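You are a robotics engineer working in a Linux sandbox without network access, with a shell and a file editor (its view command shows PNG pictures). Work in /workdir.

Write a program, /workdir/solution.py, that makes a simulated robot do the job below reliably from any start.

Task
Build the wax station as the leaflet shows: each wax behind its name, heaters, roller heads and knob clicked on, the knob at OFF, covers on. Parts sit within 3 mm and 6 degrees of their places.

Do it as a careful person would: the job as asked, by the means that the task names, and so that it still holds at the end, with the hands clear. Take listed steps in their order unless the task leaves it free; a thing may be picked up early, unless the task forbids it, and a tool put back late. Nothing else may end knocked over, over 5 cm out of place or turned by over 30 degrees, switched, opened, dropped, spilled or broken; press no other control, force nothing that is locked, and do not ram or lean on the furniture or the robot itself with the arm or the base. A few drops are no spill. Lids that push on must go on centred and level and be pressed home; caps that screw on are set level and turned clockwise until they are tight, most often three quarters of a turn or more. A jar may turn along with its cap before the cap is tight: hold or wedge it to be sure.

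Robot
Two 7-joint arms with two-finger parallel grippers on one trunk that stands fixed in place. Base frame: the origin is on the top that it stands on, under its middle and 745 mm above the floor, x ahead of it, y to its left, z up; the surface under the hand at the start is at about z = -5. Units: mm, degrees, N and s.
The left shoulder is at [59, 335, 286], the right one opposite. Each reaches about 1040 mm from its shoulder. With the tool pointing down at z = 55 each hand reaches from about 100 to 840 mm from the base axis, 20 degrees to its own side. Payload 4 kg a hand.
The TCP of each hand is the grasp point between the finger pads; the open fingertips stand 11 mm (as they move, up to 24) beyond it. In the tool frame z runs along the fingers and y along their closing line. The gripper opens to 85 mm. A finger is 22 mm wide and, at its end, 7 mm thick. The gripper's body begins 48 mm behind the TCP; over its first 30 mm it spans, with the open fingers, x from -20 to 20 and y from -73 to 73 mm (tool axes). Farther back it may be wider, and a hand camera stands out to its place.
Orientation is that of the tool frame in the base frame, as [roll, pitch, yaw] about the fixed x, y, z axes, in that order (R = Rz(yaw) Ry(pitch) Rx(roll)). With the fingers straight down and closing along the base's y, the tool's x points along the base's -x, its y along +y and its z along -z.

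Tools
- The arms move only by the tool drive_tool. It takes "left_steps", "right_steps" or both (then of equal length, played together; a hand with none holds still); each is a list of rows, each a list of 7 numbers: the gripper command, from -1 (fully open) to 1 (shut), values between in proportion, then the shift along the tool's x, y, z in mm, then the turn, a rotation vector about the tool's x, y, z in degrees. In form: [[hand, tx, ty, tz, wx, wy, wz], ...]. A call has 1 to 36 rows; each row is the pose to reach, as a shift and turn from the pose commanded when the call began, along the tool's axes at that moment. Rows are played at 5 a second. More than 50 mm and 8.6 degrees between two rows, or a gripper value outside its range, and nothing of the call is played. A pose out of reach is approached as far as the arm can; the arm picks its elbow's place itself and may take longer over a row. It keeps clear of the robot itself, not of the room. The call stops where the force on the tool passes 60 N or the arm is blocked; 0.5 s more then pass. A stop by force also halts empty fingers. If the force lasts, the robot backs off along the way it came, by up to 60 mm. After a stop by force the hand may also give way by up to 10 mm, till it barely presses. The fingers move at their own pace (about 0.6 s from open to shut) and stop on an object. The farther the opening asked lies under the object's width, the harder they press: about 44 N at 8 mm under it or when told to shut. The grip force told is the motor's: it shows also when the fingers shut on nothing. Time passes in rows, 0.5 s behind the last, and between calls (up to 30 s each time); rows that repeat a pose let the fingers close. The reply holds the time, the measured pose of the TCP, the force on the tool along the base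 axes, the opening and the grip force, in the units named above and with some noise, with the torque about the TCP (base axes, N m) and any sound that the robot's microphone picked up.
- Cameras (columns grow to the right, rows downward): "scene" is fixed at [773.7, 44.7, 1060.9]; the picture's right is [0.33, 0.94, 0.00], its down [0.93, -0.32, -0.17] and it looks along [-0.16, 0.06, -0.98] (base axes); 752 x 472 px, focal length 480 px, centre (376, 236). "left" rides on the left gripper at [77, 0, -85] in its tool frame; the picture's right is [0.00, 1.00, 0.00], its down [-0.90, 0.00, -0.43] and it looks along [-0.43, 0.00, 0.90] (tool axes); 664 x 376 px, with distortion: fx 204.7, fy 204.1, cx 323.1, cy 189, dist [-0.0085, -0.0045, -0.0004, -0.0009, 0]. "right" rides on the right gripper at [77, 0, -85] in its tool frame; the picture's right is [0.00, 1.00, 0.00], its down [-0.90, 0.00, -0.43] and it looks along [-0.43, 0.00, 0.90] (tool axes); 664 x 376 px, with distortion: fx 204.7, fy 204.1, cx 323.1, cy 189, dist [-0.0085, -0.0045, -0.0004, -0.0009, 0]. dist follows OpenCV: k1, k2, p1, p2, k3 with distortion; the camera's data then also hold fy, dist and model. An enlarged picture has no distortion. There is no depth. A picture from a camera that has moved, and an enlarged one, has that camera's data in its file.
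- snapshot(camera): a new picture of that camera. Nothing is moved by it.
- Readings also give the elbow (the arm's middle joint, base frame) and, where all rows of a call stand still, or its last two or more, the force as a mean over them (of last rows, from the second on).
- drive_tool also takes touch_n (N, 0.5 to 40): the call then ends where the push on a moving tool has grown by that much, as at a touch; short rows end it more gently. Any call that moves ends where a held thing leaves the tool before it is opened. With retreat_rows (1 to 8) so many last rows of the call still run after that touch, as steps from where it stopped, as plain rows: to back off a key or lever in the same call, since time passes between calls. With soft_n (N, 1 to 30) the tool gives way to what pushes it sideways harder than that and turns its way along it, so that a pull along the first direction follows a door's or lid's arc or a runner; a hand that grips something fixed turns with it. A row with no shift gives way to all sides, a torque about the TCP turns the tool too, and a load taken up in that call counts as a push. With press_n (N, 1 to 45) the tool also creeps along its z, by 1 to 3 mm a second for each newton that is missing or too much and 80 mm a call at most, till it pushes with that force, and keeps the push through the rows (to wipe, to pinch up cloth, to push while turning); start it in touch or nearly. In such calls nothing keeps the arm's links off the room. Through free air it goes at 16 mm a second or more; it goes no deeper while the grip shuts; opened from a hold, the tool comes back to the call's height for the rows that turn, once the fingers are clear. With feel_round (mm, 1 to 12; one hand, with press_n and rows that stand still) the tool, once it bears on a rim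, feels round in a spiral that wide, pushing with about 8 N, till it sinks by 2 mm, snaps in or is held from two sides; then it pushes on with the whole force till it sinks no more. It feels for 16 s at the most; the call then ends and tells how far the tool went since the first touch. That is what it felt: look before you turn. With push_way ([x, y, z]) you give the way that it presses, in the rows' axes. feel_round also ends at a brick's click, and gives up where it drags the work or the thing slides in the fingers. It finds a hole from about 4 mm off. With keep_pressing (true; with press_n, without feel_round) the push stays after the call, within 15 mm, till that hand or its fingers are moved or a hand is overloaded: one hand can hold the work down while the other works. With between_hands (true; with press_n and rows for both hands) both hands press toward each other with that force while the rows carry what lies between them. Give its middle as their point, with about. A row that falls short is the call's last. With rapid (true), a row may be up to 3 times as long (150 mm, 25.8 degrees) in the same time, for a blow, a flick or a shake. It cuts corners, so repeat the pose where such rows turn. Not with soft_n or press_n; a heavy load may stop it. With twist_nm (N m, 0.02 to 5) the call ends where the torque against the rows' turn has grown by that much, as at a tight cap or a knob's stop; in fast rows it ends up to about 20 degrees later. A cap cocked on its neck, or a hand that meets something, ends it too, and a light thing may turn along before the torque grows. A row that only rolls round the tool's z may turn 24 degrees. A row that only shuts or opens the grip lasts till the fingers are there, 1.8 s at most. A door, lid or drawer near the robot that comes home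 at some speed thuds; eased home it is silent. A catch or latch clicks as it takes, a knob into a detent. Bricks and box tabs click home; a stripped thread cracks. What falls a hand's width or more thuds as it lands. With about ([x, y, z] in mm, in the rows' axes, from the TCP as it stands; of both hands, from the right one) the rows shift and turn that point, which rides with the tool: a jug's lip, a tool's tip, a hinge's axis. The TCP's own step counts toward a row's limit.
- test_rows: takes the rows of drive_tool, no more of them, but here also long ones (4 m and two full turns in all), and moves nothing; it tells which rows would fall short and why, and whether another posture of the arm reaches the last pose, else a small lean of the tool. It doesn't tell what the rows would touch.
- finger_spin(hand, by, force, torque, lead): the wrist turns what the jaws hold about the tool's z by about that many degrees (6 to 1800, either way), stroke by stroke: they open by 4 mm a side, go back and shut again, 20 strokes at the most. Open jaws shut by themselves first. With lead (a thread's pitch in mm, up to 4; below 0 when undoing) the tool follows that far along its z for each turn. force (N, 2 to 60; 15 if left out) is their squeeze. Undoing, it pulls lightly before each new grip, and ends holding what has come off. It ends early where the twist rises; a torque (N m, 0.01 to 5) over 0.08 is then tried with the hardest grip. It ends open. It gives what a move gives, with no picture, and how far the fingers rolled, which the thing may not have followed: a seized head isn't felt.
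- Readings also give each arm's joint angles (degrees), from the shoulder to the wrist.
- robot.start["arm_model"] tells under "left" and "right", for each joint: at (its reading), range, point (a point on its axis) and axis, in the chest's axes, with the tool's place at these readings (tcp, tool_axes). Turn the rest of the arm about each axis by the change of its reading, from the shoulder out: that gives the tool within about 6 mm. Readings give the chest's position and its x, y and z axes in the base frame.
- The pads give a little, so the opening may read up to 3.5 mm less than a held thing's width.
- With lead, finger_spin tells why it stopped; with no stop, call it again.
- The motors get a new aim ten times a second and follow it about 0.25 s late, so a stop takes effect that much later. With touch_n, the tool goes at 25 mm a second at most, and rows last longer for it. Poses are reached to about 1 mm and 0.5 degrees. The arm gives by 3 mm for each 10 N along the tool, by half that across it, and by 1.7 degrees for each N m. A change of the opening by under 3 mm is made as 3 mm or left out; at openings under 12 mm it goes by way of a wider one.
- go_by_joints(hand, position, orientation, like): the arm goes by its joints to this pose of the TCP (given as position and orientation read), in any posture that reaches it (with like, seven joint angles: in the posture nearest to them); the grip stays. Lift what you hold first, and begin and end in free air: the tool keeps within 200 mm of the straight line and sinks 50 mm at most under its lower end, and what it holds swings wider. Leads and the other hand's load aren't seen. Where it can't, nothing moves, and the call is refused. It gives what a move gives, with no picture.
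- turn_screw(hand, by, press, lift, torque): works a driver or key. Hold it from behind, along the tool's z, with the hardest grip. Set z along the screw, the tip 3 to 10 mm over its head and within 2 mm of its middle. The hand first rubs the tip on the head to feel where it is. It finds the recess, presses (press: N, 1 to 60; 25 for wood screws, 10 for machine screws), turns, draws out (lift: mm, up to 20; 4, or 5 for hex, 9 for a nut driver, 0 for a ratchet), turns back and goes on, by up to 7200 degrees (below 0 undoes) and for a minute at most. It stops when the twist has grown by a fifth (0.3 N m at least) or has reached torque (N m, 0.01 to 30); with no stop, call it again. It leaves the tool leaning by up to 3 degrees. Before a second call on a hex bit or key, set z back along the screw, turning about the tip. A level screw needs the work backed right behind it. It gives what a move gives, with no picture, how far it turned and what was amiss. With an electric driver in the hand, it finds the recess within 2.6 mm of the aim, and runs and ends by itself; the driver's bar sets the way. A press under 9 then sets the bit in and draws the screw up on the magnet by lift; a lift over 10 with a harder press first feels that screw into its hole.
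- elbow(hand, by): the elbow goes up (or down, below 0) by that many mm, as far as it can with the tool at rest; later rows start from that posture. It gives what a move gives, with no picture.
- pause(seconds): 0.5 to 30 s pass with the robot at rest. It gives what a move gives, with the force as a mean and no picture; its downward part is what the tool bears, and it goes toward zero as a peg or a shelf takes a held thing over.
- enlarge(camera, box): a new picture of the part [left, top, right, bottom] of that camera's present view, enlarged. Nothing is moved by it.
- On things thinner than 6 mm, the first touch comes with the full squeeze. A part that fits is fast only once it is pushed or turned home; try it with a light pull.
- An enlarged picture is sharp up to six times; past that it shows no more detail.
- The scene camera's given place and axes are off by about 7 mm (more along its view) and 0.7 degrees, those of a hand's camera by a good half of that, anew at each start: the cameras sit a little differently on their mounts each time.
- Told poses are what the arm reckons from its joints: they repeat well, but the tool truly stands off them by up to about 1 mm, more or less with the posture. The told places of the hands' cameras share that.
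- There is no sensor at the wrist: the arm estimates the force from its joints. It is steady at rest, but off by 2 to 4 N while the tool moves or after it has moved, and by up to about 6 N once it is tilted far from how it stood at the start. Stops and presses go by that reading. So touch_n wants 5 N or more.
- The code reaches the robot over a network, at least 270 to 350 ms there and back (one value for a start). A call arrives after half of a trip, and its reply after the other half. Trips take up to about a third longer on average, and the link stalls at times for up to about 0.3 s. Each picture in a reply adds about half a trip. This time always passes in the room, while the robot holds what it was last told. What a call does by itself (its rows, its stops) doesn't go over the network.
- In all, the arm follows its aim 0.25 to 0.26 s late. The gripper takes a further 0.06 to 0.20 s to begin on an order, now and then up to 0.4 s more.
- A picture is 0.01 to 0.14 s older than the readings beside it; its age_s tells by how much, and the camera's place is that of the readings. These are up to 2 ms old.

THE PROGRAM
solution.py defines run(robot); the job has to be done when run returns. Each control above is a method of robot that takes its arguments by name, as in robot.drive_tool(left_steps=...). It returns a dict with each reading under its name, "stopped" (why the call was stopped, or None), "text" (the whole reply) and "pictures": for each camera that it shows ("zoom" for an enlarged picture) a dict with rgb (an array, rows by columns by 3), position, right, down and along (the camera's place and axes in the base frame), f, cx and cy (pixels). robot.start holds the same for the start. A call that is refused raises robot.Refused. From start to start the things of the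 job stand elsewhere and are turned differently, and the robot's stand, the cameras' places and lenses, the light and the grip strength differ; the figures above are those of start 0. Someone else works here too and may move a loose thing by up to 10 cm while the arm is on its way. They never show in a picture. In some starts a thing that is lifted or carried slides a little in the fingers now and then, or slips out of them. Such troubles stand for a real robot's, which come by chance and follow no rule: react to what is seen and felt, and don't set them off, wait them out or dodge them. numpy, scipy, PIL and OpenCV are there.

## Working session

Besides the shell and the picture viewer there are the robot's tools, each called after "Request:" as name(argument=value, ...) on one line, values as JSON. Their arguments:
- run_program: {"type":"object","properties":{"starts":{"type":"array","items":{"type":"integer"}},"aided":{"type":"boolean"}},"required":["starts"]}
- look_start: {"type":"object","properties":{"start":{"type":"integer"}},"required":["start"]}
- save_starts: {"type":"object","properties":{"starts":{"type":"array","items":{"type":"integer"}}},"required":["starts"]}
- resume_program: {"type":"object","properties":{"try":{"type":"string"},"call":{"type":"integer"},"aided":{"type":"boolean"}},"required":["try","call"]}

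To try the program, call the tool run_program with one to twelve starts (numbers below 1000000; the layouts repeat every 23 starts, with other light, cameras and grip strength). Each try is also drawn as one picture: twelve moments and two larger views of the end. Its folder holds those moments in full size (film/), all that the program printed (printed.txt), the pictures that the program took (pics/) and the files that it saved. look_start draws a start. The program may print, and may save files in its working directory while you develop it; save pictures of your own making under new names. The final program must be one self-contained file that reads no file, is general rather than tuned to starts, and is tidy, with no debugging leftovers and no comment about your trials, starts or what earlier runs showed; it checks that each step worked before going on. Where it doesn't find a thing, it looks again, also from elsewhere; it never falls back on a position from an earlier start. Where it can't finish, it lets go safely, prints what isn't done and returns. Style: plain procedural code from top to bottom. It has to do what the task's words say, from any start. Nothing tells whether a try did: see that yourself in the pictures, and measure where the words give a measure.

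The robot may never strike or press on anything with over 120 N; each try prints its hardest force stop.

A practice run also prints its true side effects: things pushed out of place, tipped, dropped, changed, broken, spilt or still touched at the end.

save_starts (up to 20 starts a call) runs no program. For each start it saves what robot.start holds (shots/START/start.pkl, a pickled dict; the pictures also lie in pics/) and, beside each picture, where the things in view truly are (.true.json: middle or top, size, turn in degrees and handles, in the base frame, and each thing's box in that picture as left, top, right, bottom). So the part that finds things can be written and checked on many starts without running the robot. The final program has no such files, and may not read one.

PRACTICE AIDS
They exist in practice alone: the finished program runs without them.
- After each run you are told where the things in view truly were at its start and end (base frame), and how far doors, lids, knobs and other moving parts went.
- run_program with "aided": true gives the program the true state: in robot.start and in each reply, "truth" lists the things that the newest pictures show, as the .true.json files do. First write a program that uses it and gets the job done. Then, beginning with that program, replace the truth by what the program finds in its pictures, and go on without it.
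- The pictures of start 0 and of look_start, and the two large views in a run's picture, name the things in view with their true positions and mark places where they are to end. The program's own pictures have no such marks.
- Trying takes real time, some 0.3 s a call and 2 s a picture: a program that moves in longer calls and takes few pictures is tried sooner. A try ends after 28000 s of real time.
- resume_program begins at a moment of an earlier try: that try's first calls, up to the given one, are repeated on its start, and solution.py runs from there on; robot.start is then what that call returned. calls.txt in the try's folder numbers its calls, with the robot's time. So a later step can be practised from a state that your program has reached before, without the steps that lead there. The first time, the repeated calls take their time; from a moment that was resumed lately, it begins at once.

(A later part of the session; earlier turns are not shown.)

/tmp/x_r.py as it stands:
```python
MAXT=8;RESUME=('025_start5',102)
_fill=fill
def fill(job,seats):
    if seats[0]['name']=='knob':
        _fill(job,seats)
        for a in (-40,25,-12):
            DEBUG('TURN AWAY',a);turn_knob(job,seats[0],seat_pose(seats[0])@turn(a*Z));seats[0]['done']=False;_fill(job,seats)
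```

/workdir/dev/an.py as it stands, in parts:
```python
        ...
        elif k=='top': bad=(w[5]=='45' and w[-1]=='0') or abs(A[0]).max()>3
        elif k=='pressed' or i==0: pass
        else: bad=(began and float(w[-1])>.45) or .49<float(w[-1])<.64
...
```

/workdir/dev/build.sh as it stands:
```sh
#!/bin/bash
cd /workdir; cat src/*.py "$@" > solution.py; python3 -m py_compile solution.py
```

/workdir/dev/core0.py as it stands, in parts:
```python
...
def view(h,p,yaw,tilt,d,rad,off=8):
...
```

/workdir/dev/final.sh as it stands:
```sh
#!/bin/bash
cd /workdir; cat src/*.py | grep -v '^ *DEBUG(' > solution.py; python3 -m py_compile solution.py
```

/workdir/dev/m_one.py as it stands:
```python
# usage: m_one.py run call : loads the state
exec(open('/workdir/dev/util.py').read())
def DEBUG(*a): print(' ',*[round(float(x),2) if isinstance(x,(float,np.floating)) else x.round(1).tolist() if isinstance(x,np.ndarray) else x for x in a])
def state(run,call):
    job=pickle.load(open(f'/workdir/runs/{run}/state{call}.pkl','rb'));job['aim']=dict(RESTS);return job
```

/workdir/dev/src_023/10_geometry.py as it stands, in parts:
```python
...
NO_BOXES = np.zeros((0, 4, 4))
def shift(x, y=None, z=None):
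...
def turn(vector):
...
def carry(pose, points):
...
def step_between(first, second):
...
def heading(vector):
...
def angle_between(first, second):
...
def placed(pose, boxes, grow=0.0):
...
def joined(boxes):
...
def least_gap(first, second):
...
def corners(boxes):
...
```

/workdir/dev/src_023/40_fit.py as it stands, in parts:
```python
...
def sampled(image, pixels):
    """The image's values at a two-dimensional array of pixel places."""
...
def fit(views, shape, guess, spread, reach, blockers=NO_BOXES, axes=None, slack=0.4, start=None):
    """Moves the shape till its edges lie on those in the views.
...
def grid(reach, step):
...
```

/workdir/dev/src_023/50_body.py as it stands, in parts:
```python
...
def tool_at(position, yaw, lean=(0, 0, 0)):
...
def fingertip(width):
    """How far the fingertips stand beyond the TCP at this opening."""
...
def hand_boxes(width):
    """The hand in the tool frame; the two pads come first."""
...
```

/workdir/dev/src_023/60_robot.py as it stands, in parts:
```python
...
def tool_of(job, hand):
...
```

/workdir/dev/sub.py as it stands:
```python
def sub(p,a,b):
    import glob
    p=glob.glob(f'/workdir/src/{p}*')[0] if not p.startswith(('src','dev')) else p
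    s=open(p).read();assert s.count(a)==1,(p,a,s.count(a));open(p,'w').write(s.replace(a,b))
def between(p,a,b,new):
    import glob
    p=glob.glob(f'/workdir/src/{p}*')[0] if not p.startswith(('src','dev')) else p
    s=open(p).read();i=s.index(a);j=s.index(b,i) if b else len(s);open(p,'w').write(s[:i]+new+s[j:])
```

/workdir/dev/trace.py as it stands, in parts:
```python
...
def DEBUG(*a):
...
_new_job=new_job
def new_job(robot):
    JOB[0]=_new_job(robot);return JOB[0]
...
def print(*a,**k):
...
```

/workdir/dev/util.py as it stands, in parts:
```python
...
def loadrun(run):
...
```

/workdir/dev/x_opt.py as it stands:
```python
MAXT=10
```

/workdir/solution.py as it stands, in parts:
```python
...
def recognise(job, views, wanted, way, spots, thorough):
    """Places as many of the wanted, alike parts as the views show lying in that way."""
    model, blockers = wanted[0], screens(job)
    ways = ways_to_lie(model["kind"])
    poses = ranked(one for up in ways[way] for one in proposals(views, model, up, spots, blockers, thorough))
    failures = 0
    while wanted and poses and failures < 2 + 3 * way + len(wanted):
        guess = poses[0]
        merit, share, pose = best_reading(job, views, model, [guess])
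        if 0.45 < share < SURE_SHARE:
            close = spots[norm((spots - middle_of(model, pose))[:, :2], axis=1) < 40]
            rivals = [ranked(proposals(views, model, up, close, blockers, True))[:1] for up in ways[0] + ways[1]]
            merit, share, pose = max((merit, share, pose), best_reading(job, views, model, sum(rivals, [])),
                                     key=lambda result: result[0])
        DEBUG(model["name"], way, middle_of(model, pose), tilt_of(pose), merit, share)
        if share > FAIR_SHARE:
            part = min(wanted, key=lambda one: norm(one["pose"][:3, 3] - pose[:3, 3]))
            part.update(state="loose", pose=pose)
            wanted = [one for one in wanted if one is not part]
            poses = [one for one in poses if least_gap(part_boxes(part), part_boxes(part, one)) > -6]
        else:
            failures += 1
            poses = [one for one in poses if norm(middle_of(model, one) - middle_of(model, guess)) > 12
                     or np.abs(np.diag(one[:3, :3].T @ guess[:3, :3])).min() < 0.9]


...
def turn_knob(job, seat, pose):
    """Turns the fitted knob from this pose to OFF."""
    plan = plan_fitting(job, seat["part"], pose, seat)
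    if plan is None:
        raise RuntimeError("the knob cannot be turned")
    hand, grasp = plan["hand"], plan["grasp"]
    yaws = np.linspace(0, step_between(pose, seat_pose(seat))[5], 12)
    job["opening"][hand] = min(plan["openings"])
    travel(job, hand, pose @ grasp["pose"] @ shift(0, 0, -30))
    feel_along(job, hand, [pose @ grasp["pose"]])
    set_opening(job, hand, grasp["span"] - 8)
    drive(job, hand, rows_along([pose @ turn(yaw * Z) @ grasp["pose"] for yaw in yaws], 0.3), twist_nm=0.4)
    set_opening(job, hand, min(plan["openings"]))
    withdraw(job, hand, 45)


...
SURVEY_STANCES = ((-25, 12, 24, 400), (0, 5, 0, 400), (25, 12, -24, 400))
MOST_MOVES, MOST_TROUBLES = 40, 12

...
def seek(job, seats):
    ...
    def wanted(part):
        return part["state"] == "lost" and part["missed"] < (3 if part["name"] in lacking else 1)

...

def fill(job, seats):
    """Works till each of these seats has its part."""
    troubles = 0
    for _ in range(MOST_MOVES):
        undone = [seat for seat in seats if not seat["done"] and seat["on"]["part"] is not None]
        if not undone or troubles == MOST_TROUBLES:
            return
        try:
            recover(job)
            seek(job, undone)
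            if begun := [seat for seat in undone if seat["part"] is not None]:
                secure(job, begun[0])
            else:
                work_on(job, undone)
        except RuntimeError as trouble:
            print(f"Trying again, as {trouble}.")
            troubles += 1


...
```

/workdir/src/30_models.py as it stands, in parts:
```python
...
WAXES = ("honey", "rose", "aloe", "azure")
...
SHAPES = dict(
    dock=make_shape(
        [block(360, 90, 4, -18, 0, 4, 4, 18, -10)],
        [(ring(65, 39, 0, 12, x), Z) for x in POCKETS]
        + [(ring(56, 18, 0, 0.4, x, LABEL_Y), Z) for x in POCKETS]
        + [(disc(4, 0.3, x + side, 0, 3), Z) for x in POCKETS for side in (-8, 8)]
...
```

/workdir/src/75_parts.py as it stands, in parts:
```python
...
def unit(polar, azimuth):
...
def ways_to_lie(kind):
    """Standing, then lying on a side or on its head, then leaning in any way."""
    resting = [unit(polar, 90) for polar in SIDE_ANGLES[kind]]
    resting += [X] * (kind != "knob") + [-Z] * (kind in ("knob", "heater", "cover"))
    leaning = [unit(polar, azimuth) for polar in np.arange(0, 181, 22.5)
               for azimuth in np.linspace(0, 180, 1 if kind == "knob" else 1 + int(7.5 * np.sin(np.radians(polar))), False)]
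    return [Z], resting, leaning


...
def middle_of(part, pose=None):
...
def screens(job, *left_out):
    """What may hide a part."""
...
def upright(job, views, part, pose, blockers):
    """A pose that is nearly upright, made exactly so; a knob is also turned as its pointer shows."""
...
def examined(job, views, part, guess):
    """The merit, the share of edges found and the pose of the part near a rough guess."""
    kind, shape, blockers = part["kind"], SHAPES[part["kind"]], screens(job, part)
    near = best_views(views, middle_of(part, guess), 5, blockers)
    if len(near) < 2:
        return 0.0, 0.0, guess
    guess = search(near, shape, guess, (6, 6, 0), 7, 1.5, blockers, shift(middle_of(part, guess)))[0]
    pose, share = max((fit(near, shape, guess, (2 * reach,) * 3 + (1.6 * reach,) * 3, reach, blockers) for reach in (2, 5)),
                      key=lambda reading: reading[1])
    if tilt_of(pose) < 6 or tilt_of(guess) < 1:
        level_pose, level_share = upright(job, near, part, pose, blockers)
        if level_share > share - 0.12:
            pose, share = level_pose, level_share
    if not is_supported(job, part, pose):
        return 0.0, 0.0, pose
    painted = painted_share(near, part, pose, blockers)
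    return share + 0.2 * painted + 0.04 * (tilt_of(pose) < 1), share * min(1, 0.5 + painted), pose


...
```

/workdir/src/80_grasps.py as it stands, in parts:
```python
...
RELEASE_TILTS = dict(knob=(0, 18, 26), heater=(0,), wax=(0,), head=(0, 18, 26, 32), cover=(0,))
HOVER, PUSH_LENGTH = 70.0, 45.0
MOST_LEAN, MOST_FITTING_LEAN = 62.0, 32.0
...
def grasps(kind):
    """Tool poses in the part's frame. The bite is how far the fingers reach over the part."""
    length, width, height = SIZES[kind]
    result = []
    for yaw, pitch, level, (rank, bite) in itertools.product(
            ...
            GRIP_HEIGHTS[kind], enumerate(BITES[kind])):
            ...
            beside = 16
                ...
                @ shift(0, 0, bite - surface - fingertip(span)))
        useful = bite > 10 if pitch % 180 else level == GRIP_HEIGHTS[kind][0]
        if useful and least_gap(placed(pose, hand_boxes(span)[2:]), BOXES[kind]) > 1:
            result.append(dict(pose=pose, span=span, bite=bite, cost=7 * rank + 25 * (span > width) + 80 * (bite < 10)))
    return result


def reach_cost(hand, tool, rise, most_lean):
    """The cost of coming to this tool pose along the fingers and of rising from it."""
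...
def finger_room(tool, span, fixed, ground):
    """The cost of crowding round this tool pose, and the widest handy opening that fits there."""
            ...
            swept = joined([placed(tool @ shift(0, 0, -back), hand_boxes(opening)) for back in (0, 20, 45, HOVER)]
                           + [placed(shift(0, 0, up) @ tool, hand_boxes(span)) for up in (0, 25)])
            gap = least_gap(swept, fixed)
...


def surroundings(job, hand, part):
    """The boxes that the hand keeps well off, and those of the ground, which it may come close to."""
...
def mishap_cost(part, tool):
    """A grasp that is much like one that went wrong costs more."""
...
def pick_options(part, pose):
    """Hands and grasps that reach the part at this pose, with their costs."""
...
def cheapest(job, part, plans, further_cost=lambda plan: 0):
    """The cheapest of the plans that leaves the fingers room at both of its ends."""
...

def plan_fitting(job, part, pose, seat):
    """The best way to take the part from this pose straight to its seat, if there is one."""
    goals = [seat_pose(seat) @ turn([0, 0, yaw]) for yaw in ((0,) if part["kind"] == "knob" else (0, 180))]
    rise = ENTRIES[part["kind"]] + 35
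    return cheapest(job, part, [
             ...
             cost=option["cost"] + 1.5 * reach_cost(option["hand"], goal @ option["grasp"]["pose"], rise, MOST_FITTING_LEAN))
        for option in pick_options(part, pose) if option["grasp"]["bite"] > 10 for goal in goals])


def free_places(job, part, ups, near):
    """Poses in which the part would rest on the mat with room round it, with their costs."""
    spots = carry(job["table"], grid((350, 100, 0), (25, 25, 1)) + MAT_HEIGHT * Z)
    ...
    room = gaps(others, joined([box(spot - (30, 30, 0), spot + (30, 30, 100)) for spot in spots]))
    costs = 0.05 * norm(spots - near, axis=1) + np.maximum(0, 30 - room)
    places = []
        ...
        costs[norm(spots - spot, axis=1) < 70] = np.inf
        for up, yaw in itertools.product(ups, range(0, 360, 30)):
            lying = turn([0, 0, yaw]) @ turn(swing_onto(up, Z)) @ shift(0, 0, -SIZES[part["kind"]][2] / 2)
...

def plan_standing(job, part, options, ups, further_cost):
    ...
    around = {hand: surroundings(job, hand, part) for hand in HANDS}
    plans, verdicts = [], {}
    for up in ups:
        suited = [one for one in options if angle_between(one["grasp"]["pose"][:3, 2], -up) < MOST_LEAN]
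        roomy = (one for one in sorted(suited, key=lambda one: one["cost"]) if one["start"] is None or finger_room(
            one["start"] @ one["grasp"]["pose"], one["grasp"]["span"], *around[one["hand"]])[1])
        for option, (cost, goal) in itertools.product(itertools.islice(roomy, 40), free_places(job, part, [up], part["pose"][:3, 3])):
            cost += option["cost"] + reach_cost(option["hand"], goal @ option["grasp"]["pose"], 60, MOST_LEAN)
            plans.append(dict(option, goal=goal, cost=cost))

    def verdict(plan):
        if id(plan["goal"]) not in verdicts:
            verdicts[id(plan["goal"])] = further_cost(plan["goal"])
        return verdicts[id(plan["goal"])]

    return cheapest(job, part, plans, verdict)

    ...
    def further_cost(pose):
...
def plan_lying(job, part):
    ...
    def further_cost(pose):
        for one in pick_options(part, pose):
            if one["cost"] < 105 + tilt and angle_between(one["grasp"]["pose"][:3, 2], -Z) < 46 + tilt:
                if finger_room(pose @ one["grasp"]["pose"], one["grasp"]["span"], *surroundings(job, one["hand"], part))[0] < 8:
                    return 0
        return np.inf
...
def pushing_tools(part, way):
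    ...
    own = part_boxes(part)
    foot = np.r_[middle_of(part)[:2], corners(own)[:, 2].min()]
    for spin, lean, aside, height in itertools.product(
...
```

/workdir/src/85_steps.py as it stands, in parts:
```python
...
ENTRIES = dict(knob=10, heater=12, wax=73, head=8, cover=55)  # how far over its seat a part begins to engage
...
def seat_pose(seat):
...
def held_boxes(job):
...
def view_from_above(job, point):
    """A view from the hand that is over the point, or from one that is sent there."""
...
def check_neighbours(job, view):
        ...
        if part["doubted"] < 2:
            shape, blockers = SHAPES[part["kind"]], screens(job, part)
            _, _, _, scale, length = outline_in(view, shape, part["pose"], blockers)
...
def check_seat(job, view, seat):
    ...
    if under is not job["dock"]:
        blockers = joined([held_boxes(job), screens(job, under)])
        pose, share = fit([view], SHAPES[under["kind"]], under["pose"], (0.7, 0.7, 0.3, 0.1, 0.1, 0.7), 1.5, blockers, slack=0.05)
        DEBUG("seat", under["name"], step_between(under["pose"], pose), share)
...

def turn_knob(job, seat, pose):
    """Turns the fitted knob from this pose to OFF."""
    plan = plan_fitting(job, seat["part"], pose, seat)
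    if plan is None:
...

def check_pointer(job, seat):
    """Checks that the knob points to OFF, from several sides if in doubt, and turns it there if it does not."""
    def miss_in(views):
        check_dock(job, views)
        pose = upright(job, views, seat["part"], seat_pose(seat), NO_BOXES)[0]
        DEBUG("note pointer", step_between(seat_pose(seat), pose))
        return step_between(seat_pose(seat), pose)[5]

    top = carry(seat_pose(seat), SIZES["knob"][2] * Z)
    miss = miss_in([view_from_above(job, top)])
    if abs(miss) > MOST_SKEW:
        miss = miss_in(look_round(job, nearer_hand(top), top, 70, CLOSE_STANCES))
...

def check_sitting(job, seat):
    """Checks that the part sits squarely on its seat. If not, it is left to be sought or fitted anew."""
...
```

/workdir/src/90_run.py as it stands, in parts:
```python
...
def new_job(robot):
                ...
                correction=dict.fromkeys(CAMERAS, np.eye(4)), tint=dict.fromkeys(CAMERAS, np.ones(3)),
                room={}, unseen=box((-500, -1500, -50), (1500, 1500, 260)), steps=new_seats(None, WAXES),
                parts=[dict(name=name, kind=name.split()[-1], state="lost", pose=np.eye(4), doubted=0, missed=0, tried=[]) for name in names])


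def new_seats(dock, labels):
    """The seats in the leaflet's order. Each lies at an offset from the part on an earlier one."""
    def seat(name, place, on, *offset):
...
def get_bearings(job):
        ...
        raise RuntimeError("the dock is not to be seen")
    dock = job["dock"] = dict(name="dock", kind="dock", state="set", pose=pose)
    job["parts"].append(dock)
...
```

```bash
cd /workdir && sed 's/ r[0-9]* / /' runs/027_start5/debug.txt | cut -c1-100 | grep -v '^  '; tail -3 runs/027_start5/mycalls.txt | cut -c1-170
```

```text
c102 v-1 t203 PLAN fit knob off left 27.58 [50, 50] 14 [0.0 0.0 180.0]
c105 v0 t211 check knob [0.3 -0.1 -0.4 0.0 -0.0 -1.0] 0.89
c107 v1 t214 check knob [-0.0 -0.0 -0.4 -0.0 0.0 0.6] 0.8
c110 v2 t218 hold knob [0.2 0.4 -0.1 -0.0 0.0 -0.5] [6.2 5.3 5.1 3.8 3.7 3.8]
c115 v3 t232 slid knob [0.2 0.0 0.1 0.0 -0.0 0.4] [5.4 4.6 4.3 3.1 3.0 1.5]
c115 v3 t232 dock [-0.3 0.0 -0.6 0.0 -0.0 0.0] 0.87
c117 v4 t235 slid knob [0.2 0.0 0.1 -0.0 -0.0 0.7] [5.7 4.9 4.5 3.3 3.3 3.3]
c117 v4 t235 dock [-0.1 0.3 0.0 0.0 0.0 0.0] 0.88
c118 v4 t238 touch [0.3 -0.6 1.6 -0.0 0.1 0.2]
c119 v4 t239 pressed 22 1.24 0
c124 v4 t248 top touch [0.4 0.3 -1.6 0.2 -0.1 -0.0]
c125 v4 t250 top press 30 [0.5 0.7 -0.2 -0.0 -0.2 -0.0] 1
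c129 v5 t253 dock [0.0 -0.8 0.0 0.0 -0.0 0.1] 0.95
c129 v5 t253 note pointer [0.4 -0.1 0.2 -0.0 -0.0 -1.3]
c129 v5 t253 TURN AWAY -40
Traceback (most recent call last):
RuntimeError: the knob cannot be turned
127 251.8 drive_tool left 1 {} [498.5, 181.0, 62.2] [179.8, 0.1, 91.8] F [-1.5, 1.0, 2.7] w 0.0 j [27, 39, 12, 102, -12, 40, -100] 
128 253.4 drive_tool left 4 {} [497.8, 180.2, 104.8] [179.8, 0.2, 91.7] F [-0.8, -0.6, -1.3] w 0.0 j [28, 34, 13, 100, -11, 46, -101] 
129 enlarge {'camera': 'left', 'box': [139, 92, 502, 298]} view 5
```

```bash
cd /workdir && cat > /tmp/a.py <<'E'
exec(open('/workdir/dev/m_one.py').read())
job=loadrun('027_start5')['job'];s=job['steps'][0][0];P=s['part']
for a in (0,-40,25):
    pose=seat_pose(s)@turn(a*Z);O=pick_options(P,pose)
    print(a,len(O),plan_fitting(job,P,pose,s) is not None,[finger_room(pose@o['grasp']['pose'],30,*surroundings(job,o['hand'],P)) for o in sorted(O,key=lambda o:o['cost'])[:5]])
print([(p['name'],p['state']) for p in job['parts'] if p['kind']=='knob'],job['unseen'].shape)
E
python3 /tmp/a.py
```

```text
0 1090 True [(np.float64(8.000000000000112), 50), (inf, None), (inf, None), (inf, None), (inf, None)]
-40 1102 False [(inf, None), (inf, None), (inf, None), (inf, None), (inf, None)]
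25 1100 False [(inf, None), (inf, None), (inf, None), (inf, None), (inf, None)]
[('knob', 'set')] (0, 4, 4)
```

```bash
cd /workdir && cat > /tmp/e.py <<'E'
exec(open('/workdir/dev/sub.py').read())
sub('85','plan = plan_fitting(job, seat["part"], pose, seat)','plan = plan_fitting(job, seat["part"], pose, seat, least_bite=0)')
sub('80','def plan_fitting(job, part, pose, seat):','def plan_fitting(job, part, pose, seat, least_bite=FIRM_BITE):')
sub('80','option["grasp"]["bite"] > 10','option["grasp"]["bite"] > least_bite')
sub('80','useful = bite > 10','useful = bite > FIRM_BITE')
sub('80','(bite < 10)','(bite < FIRM_BITE)')
sub('80','HOVER, PUSH_LENGTH = 70.0, 45.0','HOVER, PUSH_LENGTH, FIRM_BITE = 70.0, 45.0, 10.0')
E
python3 /tmp/e.py; sed -i 's/pose,s) is not/pose,s,0) is not/' /tmp/a.py; python3 /tmp/a.py | cut -c1-20;  dev/build.sh dev/trace.py /tmp/x_r.py
```

```text
0 1090 True [(np.flo
-40 1102 True [(inf,
25 1100 True [(inf, 
[('knob', 'set')] (0
```

Request:
resume_program(try="025_start5", call=102)

```text
start 5: the program ran to its end; ended at 326 s after 55 calls; force stops 0; side effects: none; picture: runs/028_start5/film.png
truly, at the start (base frame, mm): honey wax cartridge middle [275.0, 346.0, 47.0], turned 93.0 degrees; roller cover middle [593.0, 280.0, 30.0], turned 92.0 degrees; rose wax cartridge middle [458.0, 276.0, 55.0], turned 92.0 degrees; roller cover middle [590.0, 372.0, 30.0], turned 92.0 degrees; aloe wax cartridge middle [264.0, 268.0, 47.0], turned 113.0 degrees; roller cover middle [527.0, 293.0, 30.0], turned 91.0 degrees; azure wax cartridge middle [657.0, 284.0, 47.0], turned 50.0 degrees; roller cover middle [525.0, 370.0, 30.0], turned 92.0 degrees; cartridge heater middle [472.0, -214.0, 41.0], turned 92.0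 degrees; roller head middle [607.0, -210.0, 10.0], turned 92.0 degrees; cartridge heater middle [474.0, -306.0, 41.0], turned 92.0 degrees; roller head middle [609.0, -302.0, 10.0], turned 92.0 degrees; cartridge heater middle [397.0, -216.0, 41.0], turned 92.0 degrees; roller head middle [542.0, -212.0, 10.0], turned 92.0 degrees; cartridge heater middle [399.0, -308.0, 41.0], turned 92.0 degrees; roller head middle [544.0, -304.0, 10.0], turned 92.0 degrees
truly, at the end (base frame, mm): honey wax cartridge middle [275.0, 346.0, 47.0], turned 93.0 degrees; roller cover middle [593.0, 280.0, 30.0], turned 92.0 degrees; rose wax cartridge middle [458.0, 276.0, 55.0], turned 92.0 degrees; roller cover middle [590.0, 372.0, 30.0], turned 92.0 degrees; aloe wax cartridge middle [264.0, 268.0, 47.0], turned 113.0 degrees; roller cover middle [527.0, 293.0, 30.0], turned 91.0 degrees; azure wax cartridge middle [657.0, 284.0, 47.0], turned 50.0 degrees; roller cover middle [525.0, 370.0, 30.0], turned 92.0 degrees; cartridge heater middle [472.0, -214.0, 41.0], turned 92.0 degrees; roller head middle [607.0, -210.0, 10.0], turned 92.0 degrees; cartridge heater middle [474.0, -306.0, 41.0], turned 92.0 degrees; roller head middle [609.0, -302.0, 10.0], turned 92.0 degrees; cartridge heater middle [397.0, -216.0, 41.0], turned 92.0 degrees; roller head middle [542.0, -212.0, 10.0], turned 92.0 degrees; cartridge heater middle [399.0, -308.0, 41.0], turned 92.0 degrees; roller head middle [544.0, -304.0, 10.0], turned 92.0 degrees
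```

```bash
cd /workdir && sed 's/ r[0-9]* / /' runs/028_start5/debug.txt | cut -c1-100 | tail -n +14; grep -B1 -A1 twist runs/028_start5/mycalls.txt | sed 's/j \[[^]]*\]//' | cut -c1-250
```

```text
c129 v5 t253 note pointer [0.3 -0.0 0.2 -0.0 -0.0 -1.8]
c129 v5 t253 TURN AWAY -40
c138 v6 t282 dock [-0.2 -0.1 0.3 0.0 -0.0 -0.0] 0.91
c138 v6 t282 note pointer [-0.2 -0.1 0.2 -0.0 0.0 1.7]
c138 v6 t282 TURN AWAY 25
c145 v7 t299 dock [0.2 -0.1 0.0 0.0 -0.0 0.0] 0.92
c145 v7 t299 note pointer [-0.2 -0.1 0.2 -0.0 0.0 1.7]
c145 v7 t299 TURN AWAY -12
c154 v8 t318 dock [-0.4 0.2 0.2 0.0 -0.0 -0.1] 0.95
c154 v8 t318 note pointer [0.1 0.0 0.0 -0.0 -0.0 1.2]
134 271.5 drive_tool left 2 {} [498.6, 180.9, 55.6] [-180.0, 0.0, -128.2] F [1.0, -0.3, -1.4] w 24.4  
135 279.3 drive_tool left 21 {'twist_nm': 0.4} [498.3, 181.2, 55.9] [-179.7, 0.2, -88.6] F [-0.4, -0.5, 1.7] w 24.4  
136 280.9 drive_tool left 2 {} [498.2, 181.1, 55.5] [-179.7, 0.2, -88.1] F [0.7, 0.5, -0.9] w 39.2  
--
141 291.0 drive_tool left 2 {} [498.7, 180.0, 55.7] [-179.7, -0.2, -63.2] F [0.9, 0.2, 0.1] w 24.4  
142 296.4 drive_tool left 13 {'twist_nm': 0.4} [498.5, 180.9, 56.5] [-179.7, 0.0, -88.0] F [-1.1, -1.6, 0.6] w 24.4  
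143 297.8 drive_tool left 2 {} [498.8, 179.7, 55.5] [-179.6, 0.0, -88.0] F [-1.4, -0.8, -3.2] w 39.2  
--
150 311.8 drive_tool left 2 {} [499.6, 190.4, 49.1] [-179.4, -21.9, -100.1] F [-3.8, 0.7, 0.9] w 28.0  
151 314.7 drive_tool left 7 {'twist_nm': 0.4} [498.8, 191.5, 49.3] [-179.9, -22.2, -91.4] F [-1.1, -2.5, 0.3] w 27.2  {'stopped': 'stopped in row 6 (left hand): the torque grew by the amount asked; the commanded pose is now the measured one'}
152 316.1 drive_tool left 2 {} [498.8, 191.5, 49.3] [-179.9, -22.2, -91.4] F [-0.5, -2.4, 0.2] w 38.8  
```

```bash
cd /workdir && cat > /tmp/e.py <<'E'
exec(open('/workdir/dev/sub.py').read())
sub('80','def plan_fitting(job, part, pose, seat, least_bite=FIRM_BITE):','def plan_fitting(job, part, pose, seat):')
sub('80','> least_bite','> FIRM_BITE')
between('85','def turn_knob','def check_sitting','''def check_pointer(job, seat):
    """On its flat shaft the knob points either to OFF or the opposite way."""
    knob = seat["part"]
    pose = upright(job, [view_from_above(job, middle_of(knob))], knob, seat_pose(seat), NO_BOXES)[0]
    DEBUG("pointer", step_between(seat_pose(seat), pose))
    if pose[:3, 1] @ seat_pose(seat)[:3, 1] < 0:
        knob["state"], knob["pose"], seat["part"] = "loose", pose, None
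        raise RuntimeError("the knob does not point to OFF")


''')
sub('dev/an.py',"elif k=='pressed'","elif k=='pointer': bad=abs(A[0]).max()>3.5\n        elif k=='pressed'")
E
python3 /tmp/e.py; cp dev/x_opt.py /tmp/; dev/build.sh dev/trace.py dev/x_opt.py
```

```text
(no output)
```

```bash
cd /workdir && cat > /tmp/e.py <<'E'
exec(open('/workdir/dev/sub.py').read())
sub('90','''    if plan is None:
        raise RuntimeError(f"no {seats''','''    if plan is None:
        for part in wanted:
            part["state"] = "lost"
        raise RuntimeError(f"no {seats''')
sub('90','def fill(job','''def is_open(job, seat):
    """Whether work on this seat is still needed and possible."""
    in_stock = any(part["name"] == seat["name"] and part["state"] != "set" and part["missed"] < MOST_SEARCHES
                   for part in job["parts"])
    return not seat["done"] and seat["on"]["part"] is not None and (in_stock or seat["part"] is not None)


def fill(job''')
sub('90','[seat for seat in seats if not seat["done"] and seat["on"]["part"] is not None]','[seat for seat in seats if is_open(job, seat)]')
sub('90','(3 if part["name"] in lacking else 1)','(MOST_SEARCHES if part["name"] in lacking else 1)')
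sub('90','MOST_MOVES, MOST_TROUBLES = 40, 12','MOST_MOVES, MOST_TROUBLES, MOST_SEARCHES = 50, 14, 3')
sub('75','part.update(state="loose", pose=pose)','part.update(state="loose", pose=pose, missed=0)')
E
python3 /tmp/e.py; grep -n '.\{121,\}' src/*.py | grep -v DEBUG | sed 's/^src\///; s/_[a-z]*\.py//'; cat > dev/unused.py <<'E'
import ast,collections
t=ast.parse(open('/workdir/solution.py').read())
use=collections.Counter(n.id for n in ast.walk(t) if isinstance(n,ast.Name) and isinstance(n.ctx,ast.Load))
for n in t.body:
    names=[n.name] if isinstance(n,ast.FunctionDef) else [a.asname or a.name for a in n.names] if isinstance(n,(ast.Import,ast.ImportFrom)) else [m.id for x in getattr(n,'targets',[]) for m in ast.walk(x) if isinstance(m,ast.Name)]
    for k in names:
        if not use[k]: print('unused',k)
    if isinstance(n,ast.FunctionDef):
        loads={m.id for m in ast.walk(n) if isinstance(m,ast.Name) and isinstance(m.ctx,ast.Load)}
        for k in {m.id for m in ast.walk(n) if isinstance(m,ast.Name) and isinstance(m.ctx,ast.Store)}|{a.arg for a in n.args.args}:
            if k not in loads and k!='_': print(n.name,'unused local',k)
E
dev/final.sh; python3 dev/unused.py
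```

```text
10:113:    return ((signs * boxes[:, None, 3, :3]) @ boxes[:, :3, :3].transpose(0, 2, 1) + boxes[:, None, :3, 3]).reshape(-1, 3)
20:48:                    edges.append((*points[np.delete(hull.simplices[face], corner)], one, two, 0.35 * (one @ two < 0.8), weight))
20:50:        edges += [(a, b, normal, normal, 1.0, 1.0) for a, b in zip(outline, np.roll(outline, 1, 0)) if norm(a - b) > 0.01]
40:133:    places = (pixels[:, None] + np.outer(scale, np.linspace(-2, 2, 13))[..., None] * (0, 1))[np.abs(normals[:, 1]) > 0.7]
40:138:        strength = np.sqrt(norm(sampled(view["gy"], (places - first["centre"]) * view["f"] / first["f"] + view["centre"]), axis=2))
40:173:    return np.array(list(itertools.product(*[np.arange(-(r // s), r // s + 1) * s for r, s in zip(reach, step)])), float)
40:203:        view[colour] = cv2.distanceTransform(cv2.medianBlur(np.uint8(~mask), 3), cv2.DIST_L2, 3).clip(0, 255).astype(np.uint8)
50:97:    return spare, (shoulder, elbow, wrist), np.array([-side * heading(out), stoop, 0, crook, side * roll, bend, side * twist])
65:146:        tool = tool_at((0, 0, 0), bearing + 180 + spin, carry(turn([0, 0, bearing]), (sideways, -outward - more_lean, 0)))
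75:25:               for azimuth in np.linspace(0, 180, 1 if kind == "knob" else 1 + int(7.5 * np.sin(np.radians(polar))), False)]
75:125:    pose, share = max((fit(near, shape, guess, (2 * reach,) * 3 + (1.6 * reach,) * 3, reach, blockers) for reach in (2, 5)),
80:6:BITES = dict(knob=(14, 18, 12, 6), heater=(30, 24, 18), wax=(28, 23, 19, 15), head=(20, 18, 16, 14, 11), cover=(28, 22, 17))
80:24:        surface = min(beside / 2 / (abs(back[0]) + 1e-9), (height - level if back[2] > 0 else level) / (abs(back[2]) + 1e-9))
80:29:            result.append(dict(pose=pose, span=span, bite=bite, cost=7 * rank + 25 * (span > width) + 80 * (bite < FIRM_BITE)))
80:44:    if least_gap(placed(tool, hand_boxes(span)), ground) > 1.4 and least_gap(placed(tool, hand_boxes(span)[4:]), ground) > 6:
80:84:                options.append(dict(cost=cost + mishap_cost(part, pose @ grasp["pose"]), hand=hand, grasp=grasp, start=pose))
80:114:             cost=option["cost"] + 1.5 * reach_cost(option["hand"], goal @ option["grasp"]["pose"], rise, MOST_FITTING_LEAN))
80:146:        for option, (cost, goal) in itertools.product(itertools.islice(roomy, 40), free_places(job, part, [up], part["pose"][:3, 3])):
80:185:                if finger_room(pose @ one["grasp"]["pose"], one["grasp"]["span"], *surroundings(job, one["hand"], part))[0] < 8:
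80:206:        tool = (shift(foot) @ turn(heading(way) * Z) @ tool_at((0, aside, height), spin, lean) @ shift(-fingertip(0) * Z))
85:83:    near, far = [(grid(*span) + 2 * Z) @ tool[:3, :3].T for span in (((6, 0, 4), (0.5, 1, 1)), ((21, 0, 22), (1.5, 1, 2)))]
85:132:        pose, share = fit([view], SHAPES[under["kind"]], under["pose"], (0.7, 0.7, 0.3, 0.1, 0.1, 0.7), 1.5, blockers, slack=0.05)
85:181:    held = job["held"][hand] = dict(part=part, grasp=grasp, in_tool=centred, first_seen=(view, tool_of(job, hand) @ centred))
90:18:                parts=[dict(name=name, kind=name.split()[-1], state="lost", pose=np.eye(4), doubted=0, missed=0, tried=[]) for name in names])
90:233:    missing = [f"{seat['name']} at {seat['place'].upper()}" for seat in itertools.chain(*job["steps"]) if not seat["done"]]
examined unused local kind
unused run
```

```bash
cd /workdir && cat > /tmp/e.py <<'E'
exec(open('/workdir/dev/sub.py').read())
sub('10','''    return ((signs * boxes[:, None, 3, :3]) @ boxes[:, :3, :3].transpose(0, 2, 1) + boxes[:, None, :3, 3]).reshape(-1, 3)
''','''    offsets = (signs * boxes[:, None, 3, :3]) @ boxes[:, :3, :3].transpose(0, 2, 1)
    return (boxes[:, None, :3, 3] + offsets).reshape(-1, 3)
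''')
sub('20','''                    edges.append((*points[np.delete(hull.simplices[face], corner)], one, two, 0.35 * (one @ two < 0.8), weight))
''','''                    start, end = points[np.delete(hull.simplices[face], corner)]
                    edges.append((start, end, one, two, 0.35 * (one @ two < 0.8), weight))
''')
sub('20','''        edges += [(a, b, normal, normal, 1.0, 1.0) for a, b in zip(outline, np.roll(outline, 1, 0)) if norm(a - b) > 0.01]
''','''        for start, end in zip(outline, np.roll(outline, 1, 0)):
            if norm(end - start) > 0.01:
                edges.append((start, end, normal, normal, 1.0, 1.0))
''')
sub('40','''    places = (pixels[:, None] + np.outer(scale, np.linspace(-2, 2, 13))[..., None] * (0, 1))[np.abs(normals[:, 1]) > 0.7]
''','''    crosswise = np.abs(normals[:, 1]) > 0.7
    places = (pixels[:, None] + np.outer(scale, np.linspace(-2, 2, 13))[..., None] * (0, 1))[crosswise]
''')
sub('40','''        strength = np.sqrt(norm(sampled(view["gy"], (places - first["centre"]) * view["f"] / first["f"] + view["centre"]), axis=2))
''','''        same_places = (places - first["centre"]) * view["f"] / first["f"] + view["centre"]
        strength = np.sqrt(norm(sampled(view["gy"], same_places), axis=2))
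''')
sub('40','''    return np.array(list(itertools.product(*[np.arange(-(r // s), r // s + 1) * s for r, s in zip(reach, step)])), float)
''','''    marks = [np.arange(-(r // s), r // s + 1) * s for r, s in zip(reach, step)]
    return np.array(list(itertools.product(*marks)), float)
''')
sub('40','''        view[colour] = cv2.distanceTransform(cv2.medianBlur(np.uint8(~mask), 3), cv2.DIST_L2, 3).clip(0, 255).astype(np.uint8)
''','''        elsewhere = cv2.medianBlur(np.uint8(~mask), 3)
        view[colour] = np.uint8(cv2.distanceTransform(elsewhere, cv2.DIST_L2, 3).clip(0, 255))
''')
sub('50','''    return spare, (shoulder, elbow, wrist), np.array([-side * heading(out), stoop, 0, crook, side * roll, bend, side * twist])
''','''    joints = np.array([-side * heading(out), stoop, 0, crook, side * roll, bend, side * twist])
    return spare, (shoulder, elbow, wrist), joints
''')
sub('65','''        tool = tool_at((0, 0, 0), bearing + 180 + spin, carry(turn([0, 0, bearing]), (sideways, -outward - more_lean, 0)))
''','''        lean = carry(turn([0, 0, bearing]), (sideways, -outward - more_lean, 0))
        tool = tool_at((0, 0, 0), bearing + 180 + spin, lean)
''')
sub('75','''    leaning = [unit(polar, azimuth) for polar in np.arange(0, 181, 22.5)
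               for azimuth in np.linspace(0, 180, 1 if kind == "knob" else 1 + int(7.5 * np.sin(np.radians(polar))), False)]
''','''    leaning = []
    for polar in np.arange(0, 181, 22.5):
        count = 1 if kind == "knob" else 1 + int(7.5 * np.sin(np.radians(polar)))
        leaning += [unit(polar, azimuth) for azimuth in np.linspace(0, 180, count, endpoint=False)]
''')
sub('75','''    pose, share = max((fit(near, shape, guess, (2 * reach,) * 3 + (1.6 * reach,) * 3, reach, blockers) for reach in (2, 5)),
                      key=lambda reading: reading[1])
''','''    readings = [fit(near, shape, guess, reach * np.repeat((2, 1.6), 3), reach, blockers) for reach in (2, 5)]
    pose, share = max(readings, key=lambda reading: reading[1])
''')
sub('75','''kind, shape, blockers = part["kind"], SHAPES[part["kind"]], screens''','''shape, blockers = SHAPES[part["kind"]], screens''')
sub('80','''wax=(28, 23, 19, 15), head=(20, 18, 16, 14, 11), cover''','''wax=(28, 23, 19, 15), head=(20, 18, 16, 14, 11),
             cover''')
sub('80','''        surface = min(beside / 2 / (abs(back[0]) + 1e-9), (height - level if back[2] > 0 else level) / (abs(back[2]) + 1e-9))
''','''        to_end = height - level if back[2] > 0 else level
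        surface = min(beside / 2 / (abs(back[0]) + 1e-9), to_end / (abs(back[2]) + 1e-9))
''')
sub('80','''            result.append(dict(pose=pose, span=span, bite=bite, cost=7 * rank + 25 * (span > width) + 80 * (bite < FIRM_BITE)))
''','''            cost = 7 * rank + 25 * (span > width) + 80 * (bite < FIRM_BITE)
            result.append(dict(pose=pose, span=span, bite=bite, cost=cost))
''')
sub('80','''    if least_gap(placed(tool, hand_boxes(span)), ground) > 1.4 and least_gap(placed(tool, hand_boxes(span)[4:]), ground) > 6:
''','''    gripping = placed(tool, hand_boxes(span))
    if least_gap(gripping, ground) > 1.4 and least_gap(gripping[4:], ground) > 6:
''')
sub('80','''                           + [placed(shift(0, 0, up) @ tool, hand_boxes(span)) for up in (0, 25)])''','''                           + [gripping, placed(shift(0, 0, 25), gripping)])''')
sub('80','''                options.append(dict(cost=cost + mishap_cost(part, pose @ grasp["pose"]), hand=hand, grasp=grasp, start=pose))
''','''                cost += mishap_cost(part, pose @ grasp["pose"])
                options.append(dict(cost=cost, hand=hand, grasp=grasp, start=pose))
''')
between('80','''    rise = ENTRIES[part["kind"]] + 35''','def free_places','''    rise, plans = ENTRIES[part["kind"]] + 35, []
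    for option, goal in itertools.product(pick_options(part, pose), goals):
        if option["grasp"]["bite"] > FIRM_BITE:
            at_seat = reach_cost(option["hand"], goal @ option["grasp"]["pose"], rise, MOST_FITTING_LEAN)
            plans.append(dict(option, goal=goal, cost=option["cost"] + 1.5 * at_seat))
    return cheapest(job, part, plans)


''')
sub('80','''        roomy = (one for one in sorted(suited, key=lambda one: one["cost"]) if one["start"] is None or finger_room(
            one["start"] @ one["grasp"]["pose"], one["grasp"]["span"], *around[one["hand"]])[1])
        for option, (cost, goal) in itertools.product(itertools.islice(roomy, 40), free_places(job, part, [up], part["pose"][:3, 3])):
''','''        roomy = itertools.islice(filter(has_room, sorted(suited, key=lambda one: one["cost"])), 40)
        for option, (cost, goal) in itertools.product(roomy, free_places(job, part, up)):
''')
sub('80','''    plans, verdicts = [], {}
    for up in ups:''','''    plans, verdicts = [], {}

    def has_room(option):
        grasp, start = option["grasp"], option["start"]
        return start is None or finger_room(start @ grasp["pose"], grasp["span"], *around[option["hand"]])[0] < np.inf

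    def verdict(plan):
        if id(plan["goal"]) not in verdicts:
            verdicts[id(plan["goal"])] = further_cost(plan["goal"])
        return verdicts[id(plan["goal"])]

    for up in ups:''')
sub('80','''cost=cost))

    def verdict(plan):
        if id(plan["goal"]) not in verdicts:
            verdicts[id(plan["goal"])] = further_cost(plan["goal"])
        return verdicts[id(plan["goal"])]

    return cheapest''','''cost=cost))
    return cheapest''')
sub('80','def free_places(job, part, ups, near):\n    """Poses in which the part would rest on the mat with room round it, with their costs."""','def free_places(job, part, up):\n    """Poses in which the part would rest on the mat that way up, with room round it, and their costs."""')
sub('80','norm(spots - near, axis=1)','norm(spots - part["pose"][:3, 3], axis=1)')
sub('80','for up, yaw in itertools.product(ups, range(0, 360, 30)):','for yaw in range(0, 360, 30):')
sub('80','''        for one in pick_options(part, pose):
            if one["cost"] < 105 + tilt and angle_between(one["grasp"]["pose"][:3, 2], -Z) < 46 + tilt:
                if finger_room(pose @ one["grasp"]["pose"], one["grasp"]["span"], *surroundings(job, one["hand"], part))[0] < 8:
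''','''        for option in pick_options(part, pose):
            grasp = option["grasp"]
            if option["cost"] < 105 + tilt and angle_between(grasp["pose"][:3, 2], -Z) < 46 + tilt:
                if finger_room(pose @ grasp["pose"], grasp["span"], *surroundings(job, option["hand"], part))[0] < 8:
''')
sub('80','''        tool = (shift(foot) @ turn(heading(way) * Z) @ tool_at((0, aside, height), spin, lean) @ shift(-fingertip(0) * Z))
''','''        tool = foot @ tool_at((0, aside, height), spin, lean) @ shift(-fingertip(0) * Z)
''')
sub('80','''foot = np.r_[middle_of(part)[:2], corners(own)[:, 2].min()]''','''foot = shift(*middle_of(part)[:2], corners(own)[:, 2].min()) @ turn(heading(way) * Z)''')
sub('85','''    near, far = [(grid(*span) + 2 * Z) @ tool[:3, :3].T for span in (((6, 0, 4), (0.5, 1, 1)), ((21, 0, 22), (1.5, 1, 2)))]
''','''    near = (grid((6, 0, 4), (0.5, 1, 1)) + 2 * Z) @ tool[:3, :3].T
    far = (grid((21, 0, 22), (1.5, 1, 2)) + 2 * Z) @ tool[:3, :3].T
''')
sub('85','''        blockers = joined([held_boxes(job), screens(job, under)])
        pose, share = fit([view], SHAPES[under["kind"]], under["pose"], (0.7''','''        shape, blockers = SHAPES[under["kind"]], joined([held_boxes(job), screens(job, under)])
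        pose, share = fit([view], shape, under["pose"], (0.7''')
sub('85','''    held = job["held"][hand] = dict(part=part, grasp=grasp, in_tool=centred, first_seen=(view, tool_of(job, hand) @ centred))
    part["state"] = "held"
''','''    held = dict(part=part, grasp=grasp, in_tool=centred, first_seen=(view, tool_of(job, hand) @ centred))
    job["held"][hand], part["state"] = held, "held"
''')
sub('90','''steps=new_seats(None, WAXES),
                parts=[dict(name=name, kind=name.split()[-1], state="lost", pose=np.eye(4), doubted=0, missed=0, tried=[]) for name in names])
''','''steps=new_seats(None, WAXES),
                parts=[new_part(name) for name in names])
''')
sub('90','''def new_job(robot):''','''def new_part(name):
    """A part is lost, loose, held or set. Its failed checks, searches and grasps are kept with it."""
    return dict(name=name, kind=name.split()[-1], state="lost", pose=np.eye(4), doubted=0, missed=0, tried=[])


def new_job(robot):''')
sub('90','''dict(name="dock", kind="dock", state="set", pose=pose)''','''dict(new_part("dock"), state="set", pose=pose)''')
sub('90','''    missing = [f"{seat['name']} at {seat['place'].upper()}" for seat in itertools.chain(*job["steps"]) if not seat["done"]]
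''','''    missing = [f"{seat['name']} at {seat['place'].upper()}"
               for seats in job["steps"] for seat in seats if not seat["done"]]
''')
E
python3 /tmp/e.py; grep -n '.\{121,\}' src/*.py | grep -v DEBUG; dev/final.sh; python3 dev/unused.py; (python3 dev/m_mc.py head 12 > /tmp/o1 2>&1 & python3 dev/m_find.py runs/022_start0 runs/022_start4; wait); cat /tmp/o1; dev/build.sh dev/trace.py dev/x_opt.py
```

```text
unused run
022_start0 15 s lost [] weak roll0.66 false 
022_start4 24 s lost [] weak  false 
head {'up:head push lay up': 1, 'push lay up': 1, '': 1, 'lay up': 9} worst 4 s
```

```bash
cd /workdir && ls && cat dev/final.sh dev/build.sh && wc -l src/*.py
```

```text
__pycache__
dev
mont.py
pics
runs
shots
solution.py
src
start0
#!/bin/bash
cd /workdir; cat src/*.py | grep -v '^ *DEBUG(' > solution.py; python3 -m py_compile solution.py
#!/bin/bash
cd /workdir; cat src/*.py "$@" > solution.py; python3 -m py_compile solution.py
    14 src/00_head.py
   133 src/10_geometry.py
    84 src/20_shapes.py
    57 src/30_models.py
   247 src/40_fit.py
   100 src/50_body.py
   121 src/60_robot.py
   166 src/65_paths.py
    98 src/70_room.py
   199 src/75_parts.py
   262 src/80_grasps.py
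   394 src/85_steps.py
   240 src/90_run.py
  2115 total
```

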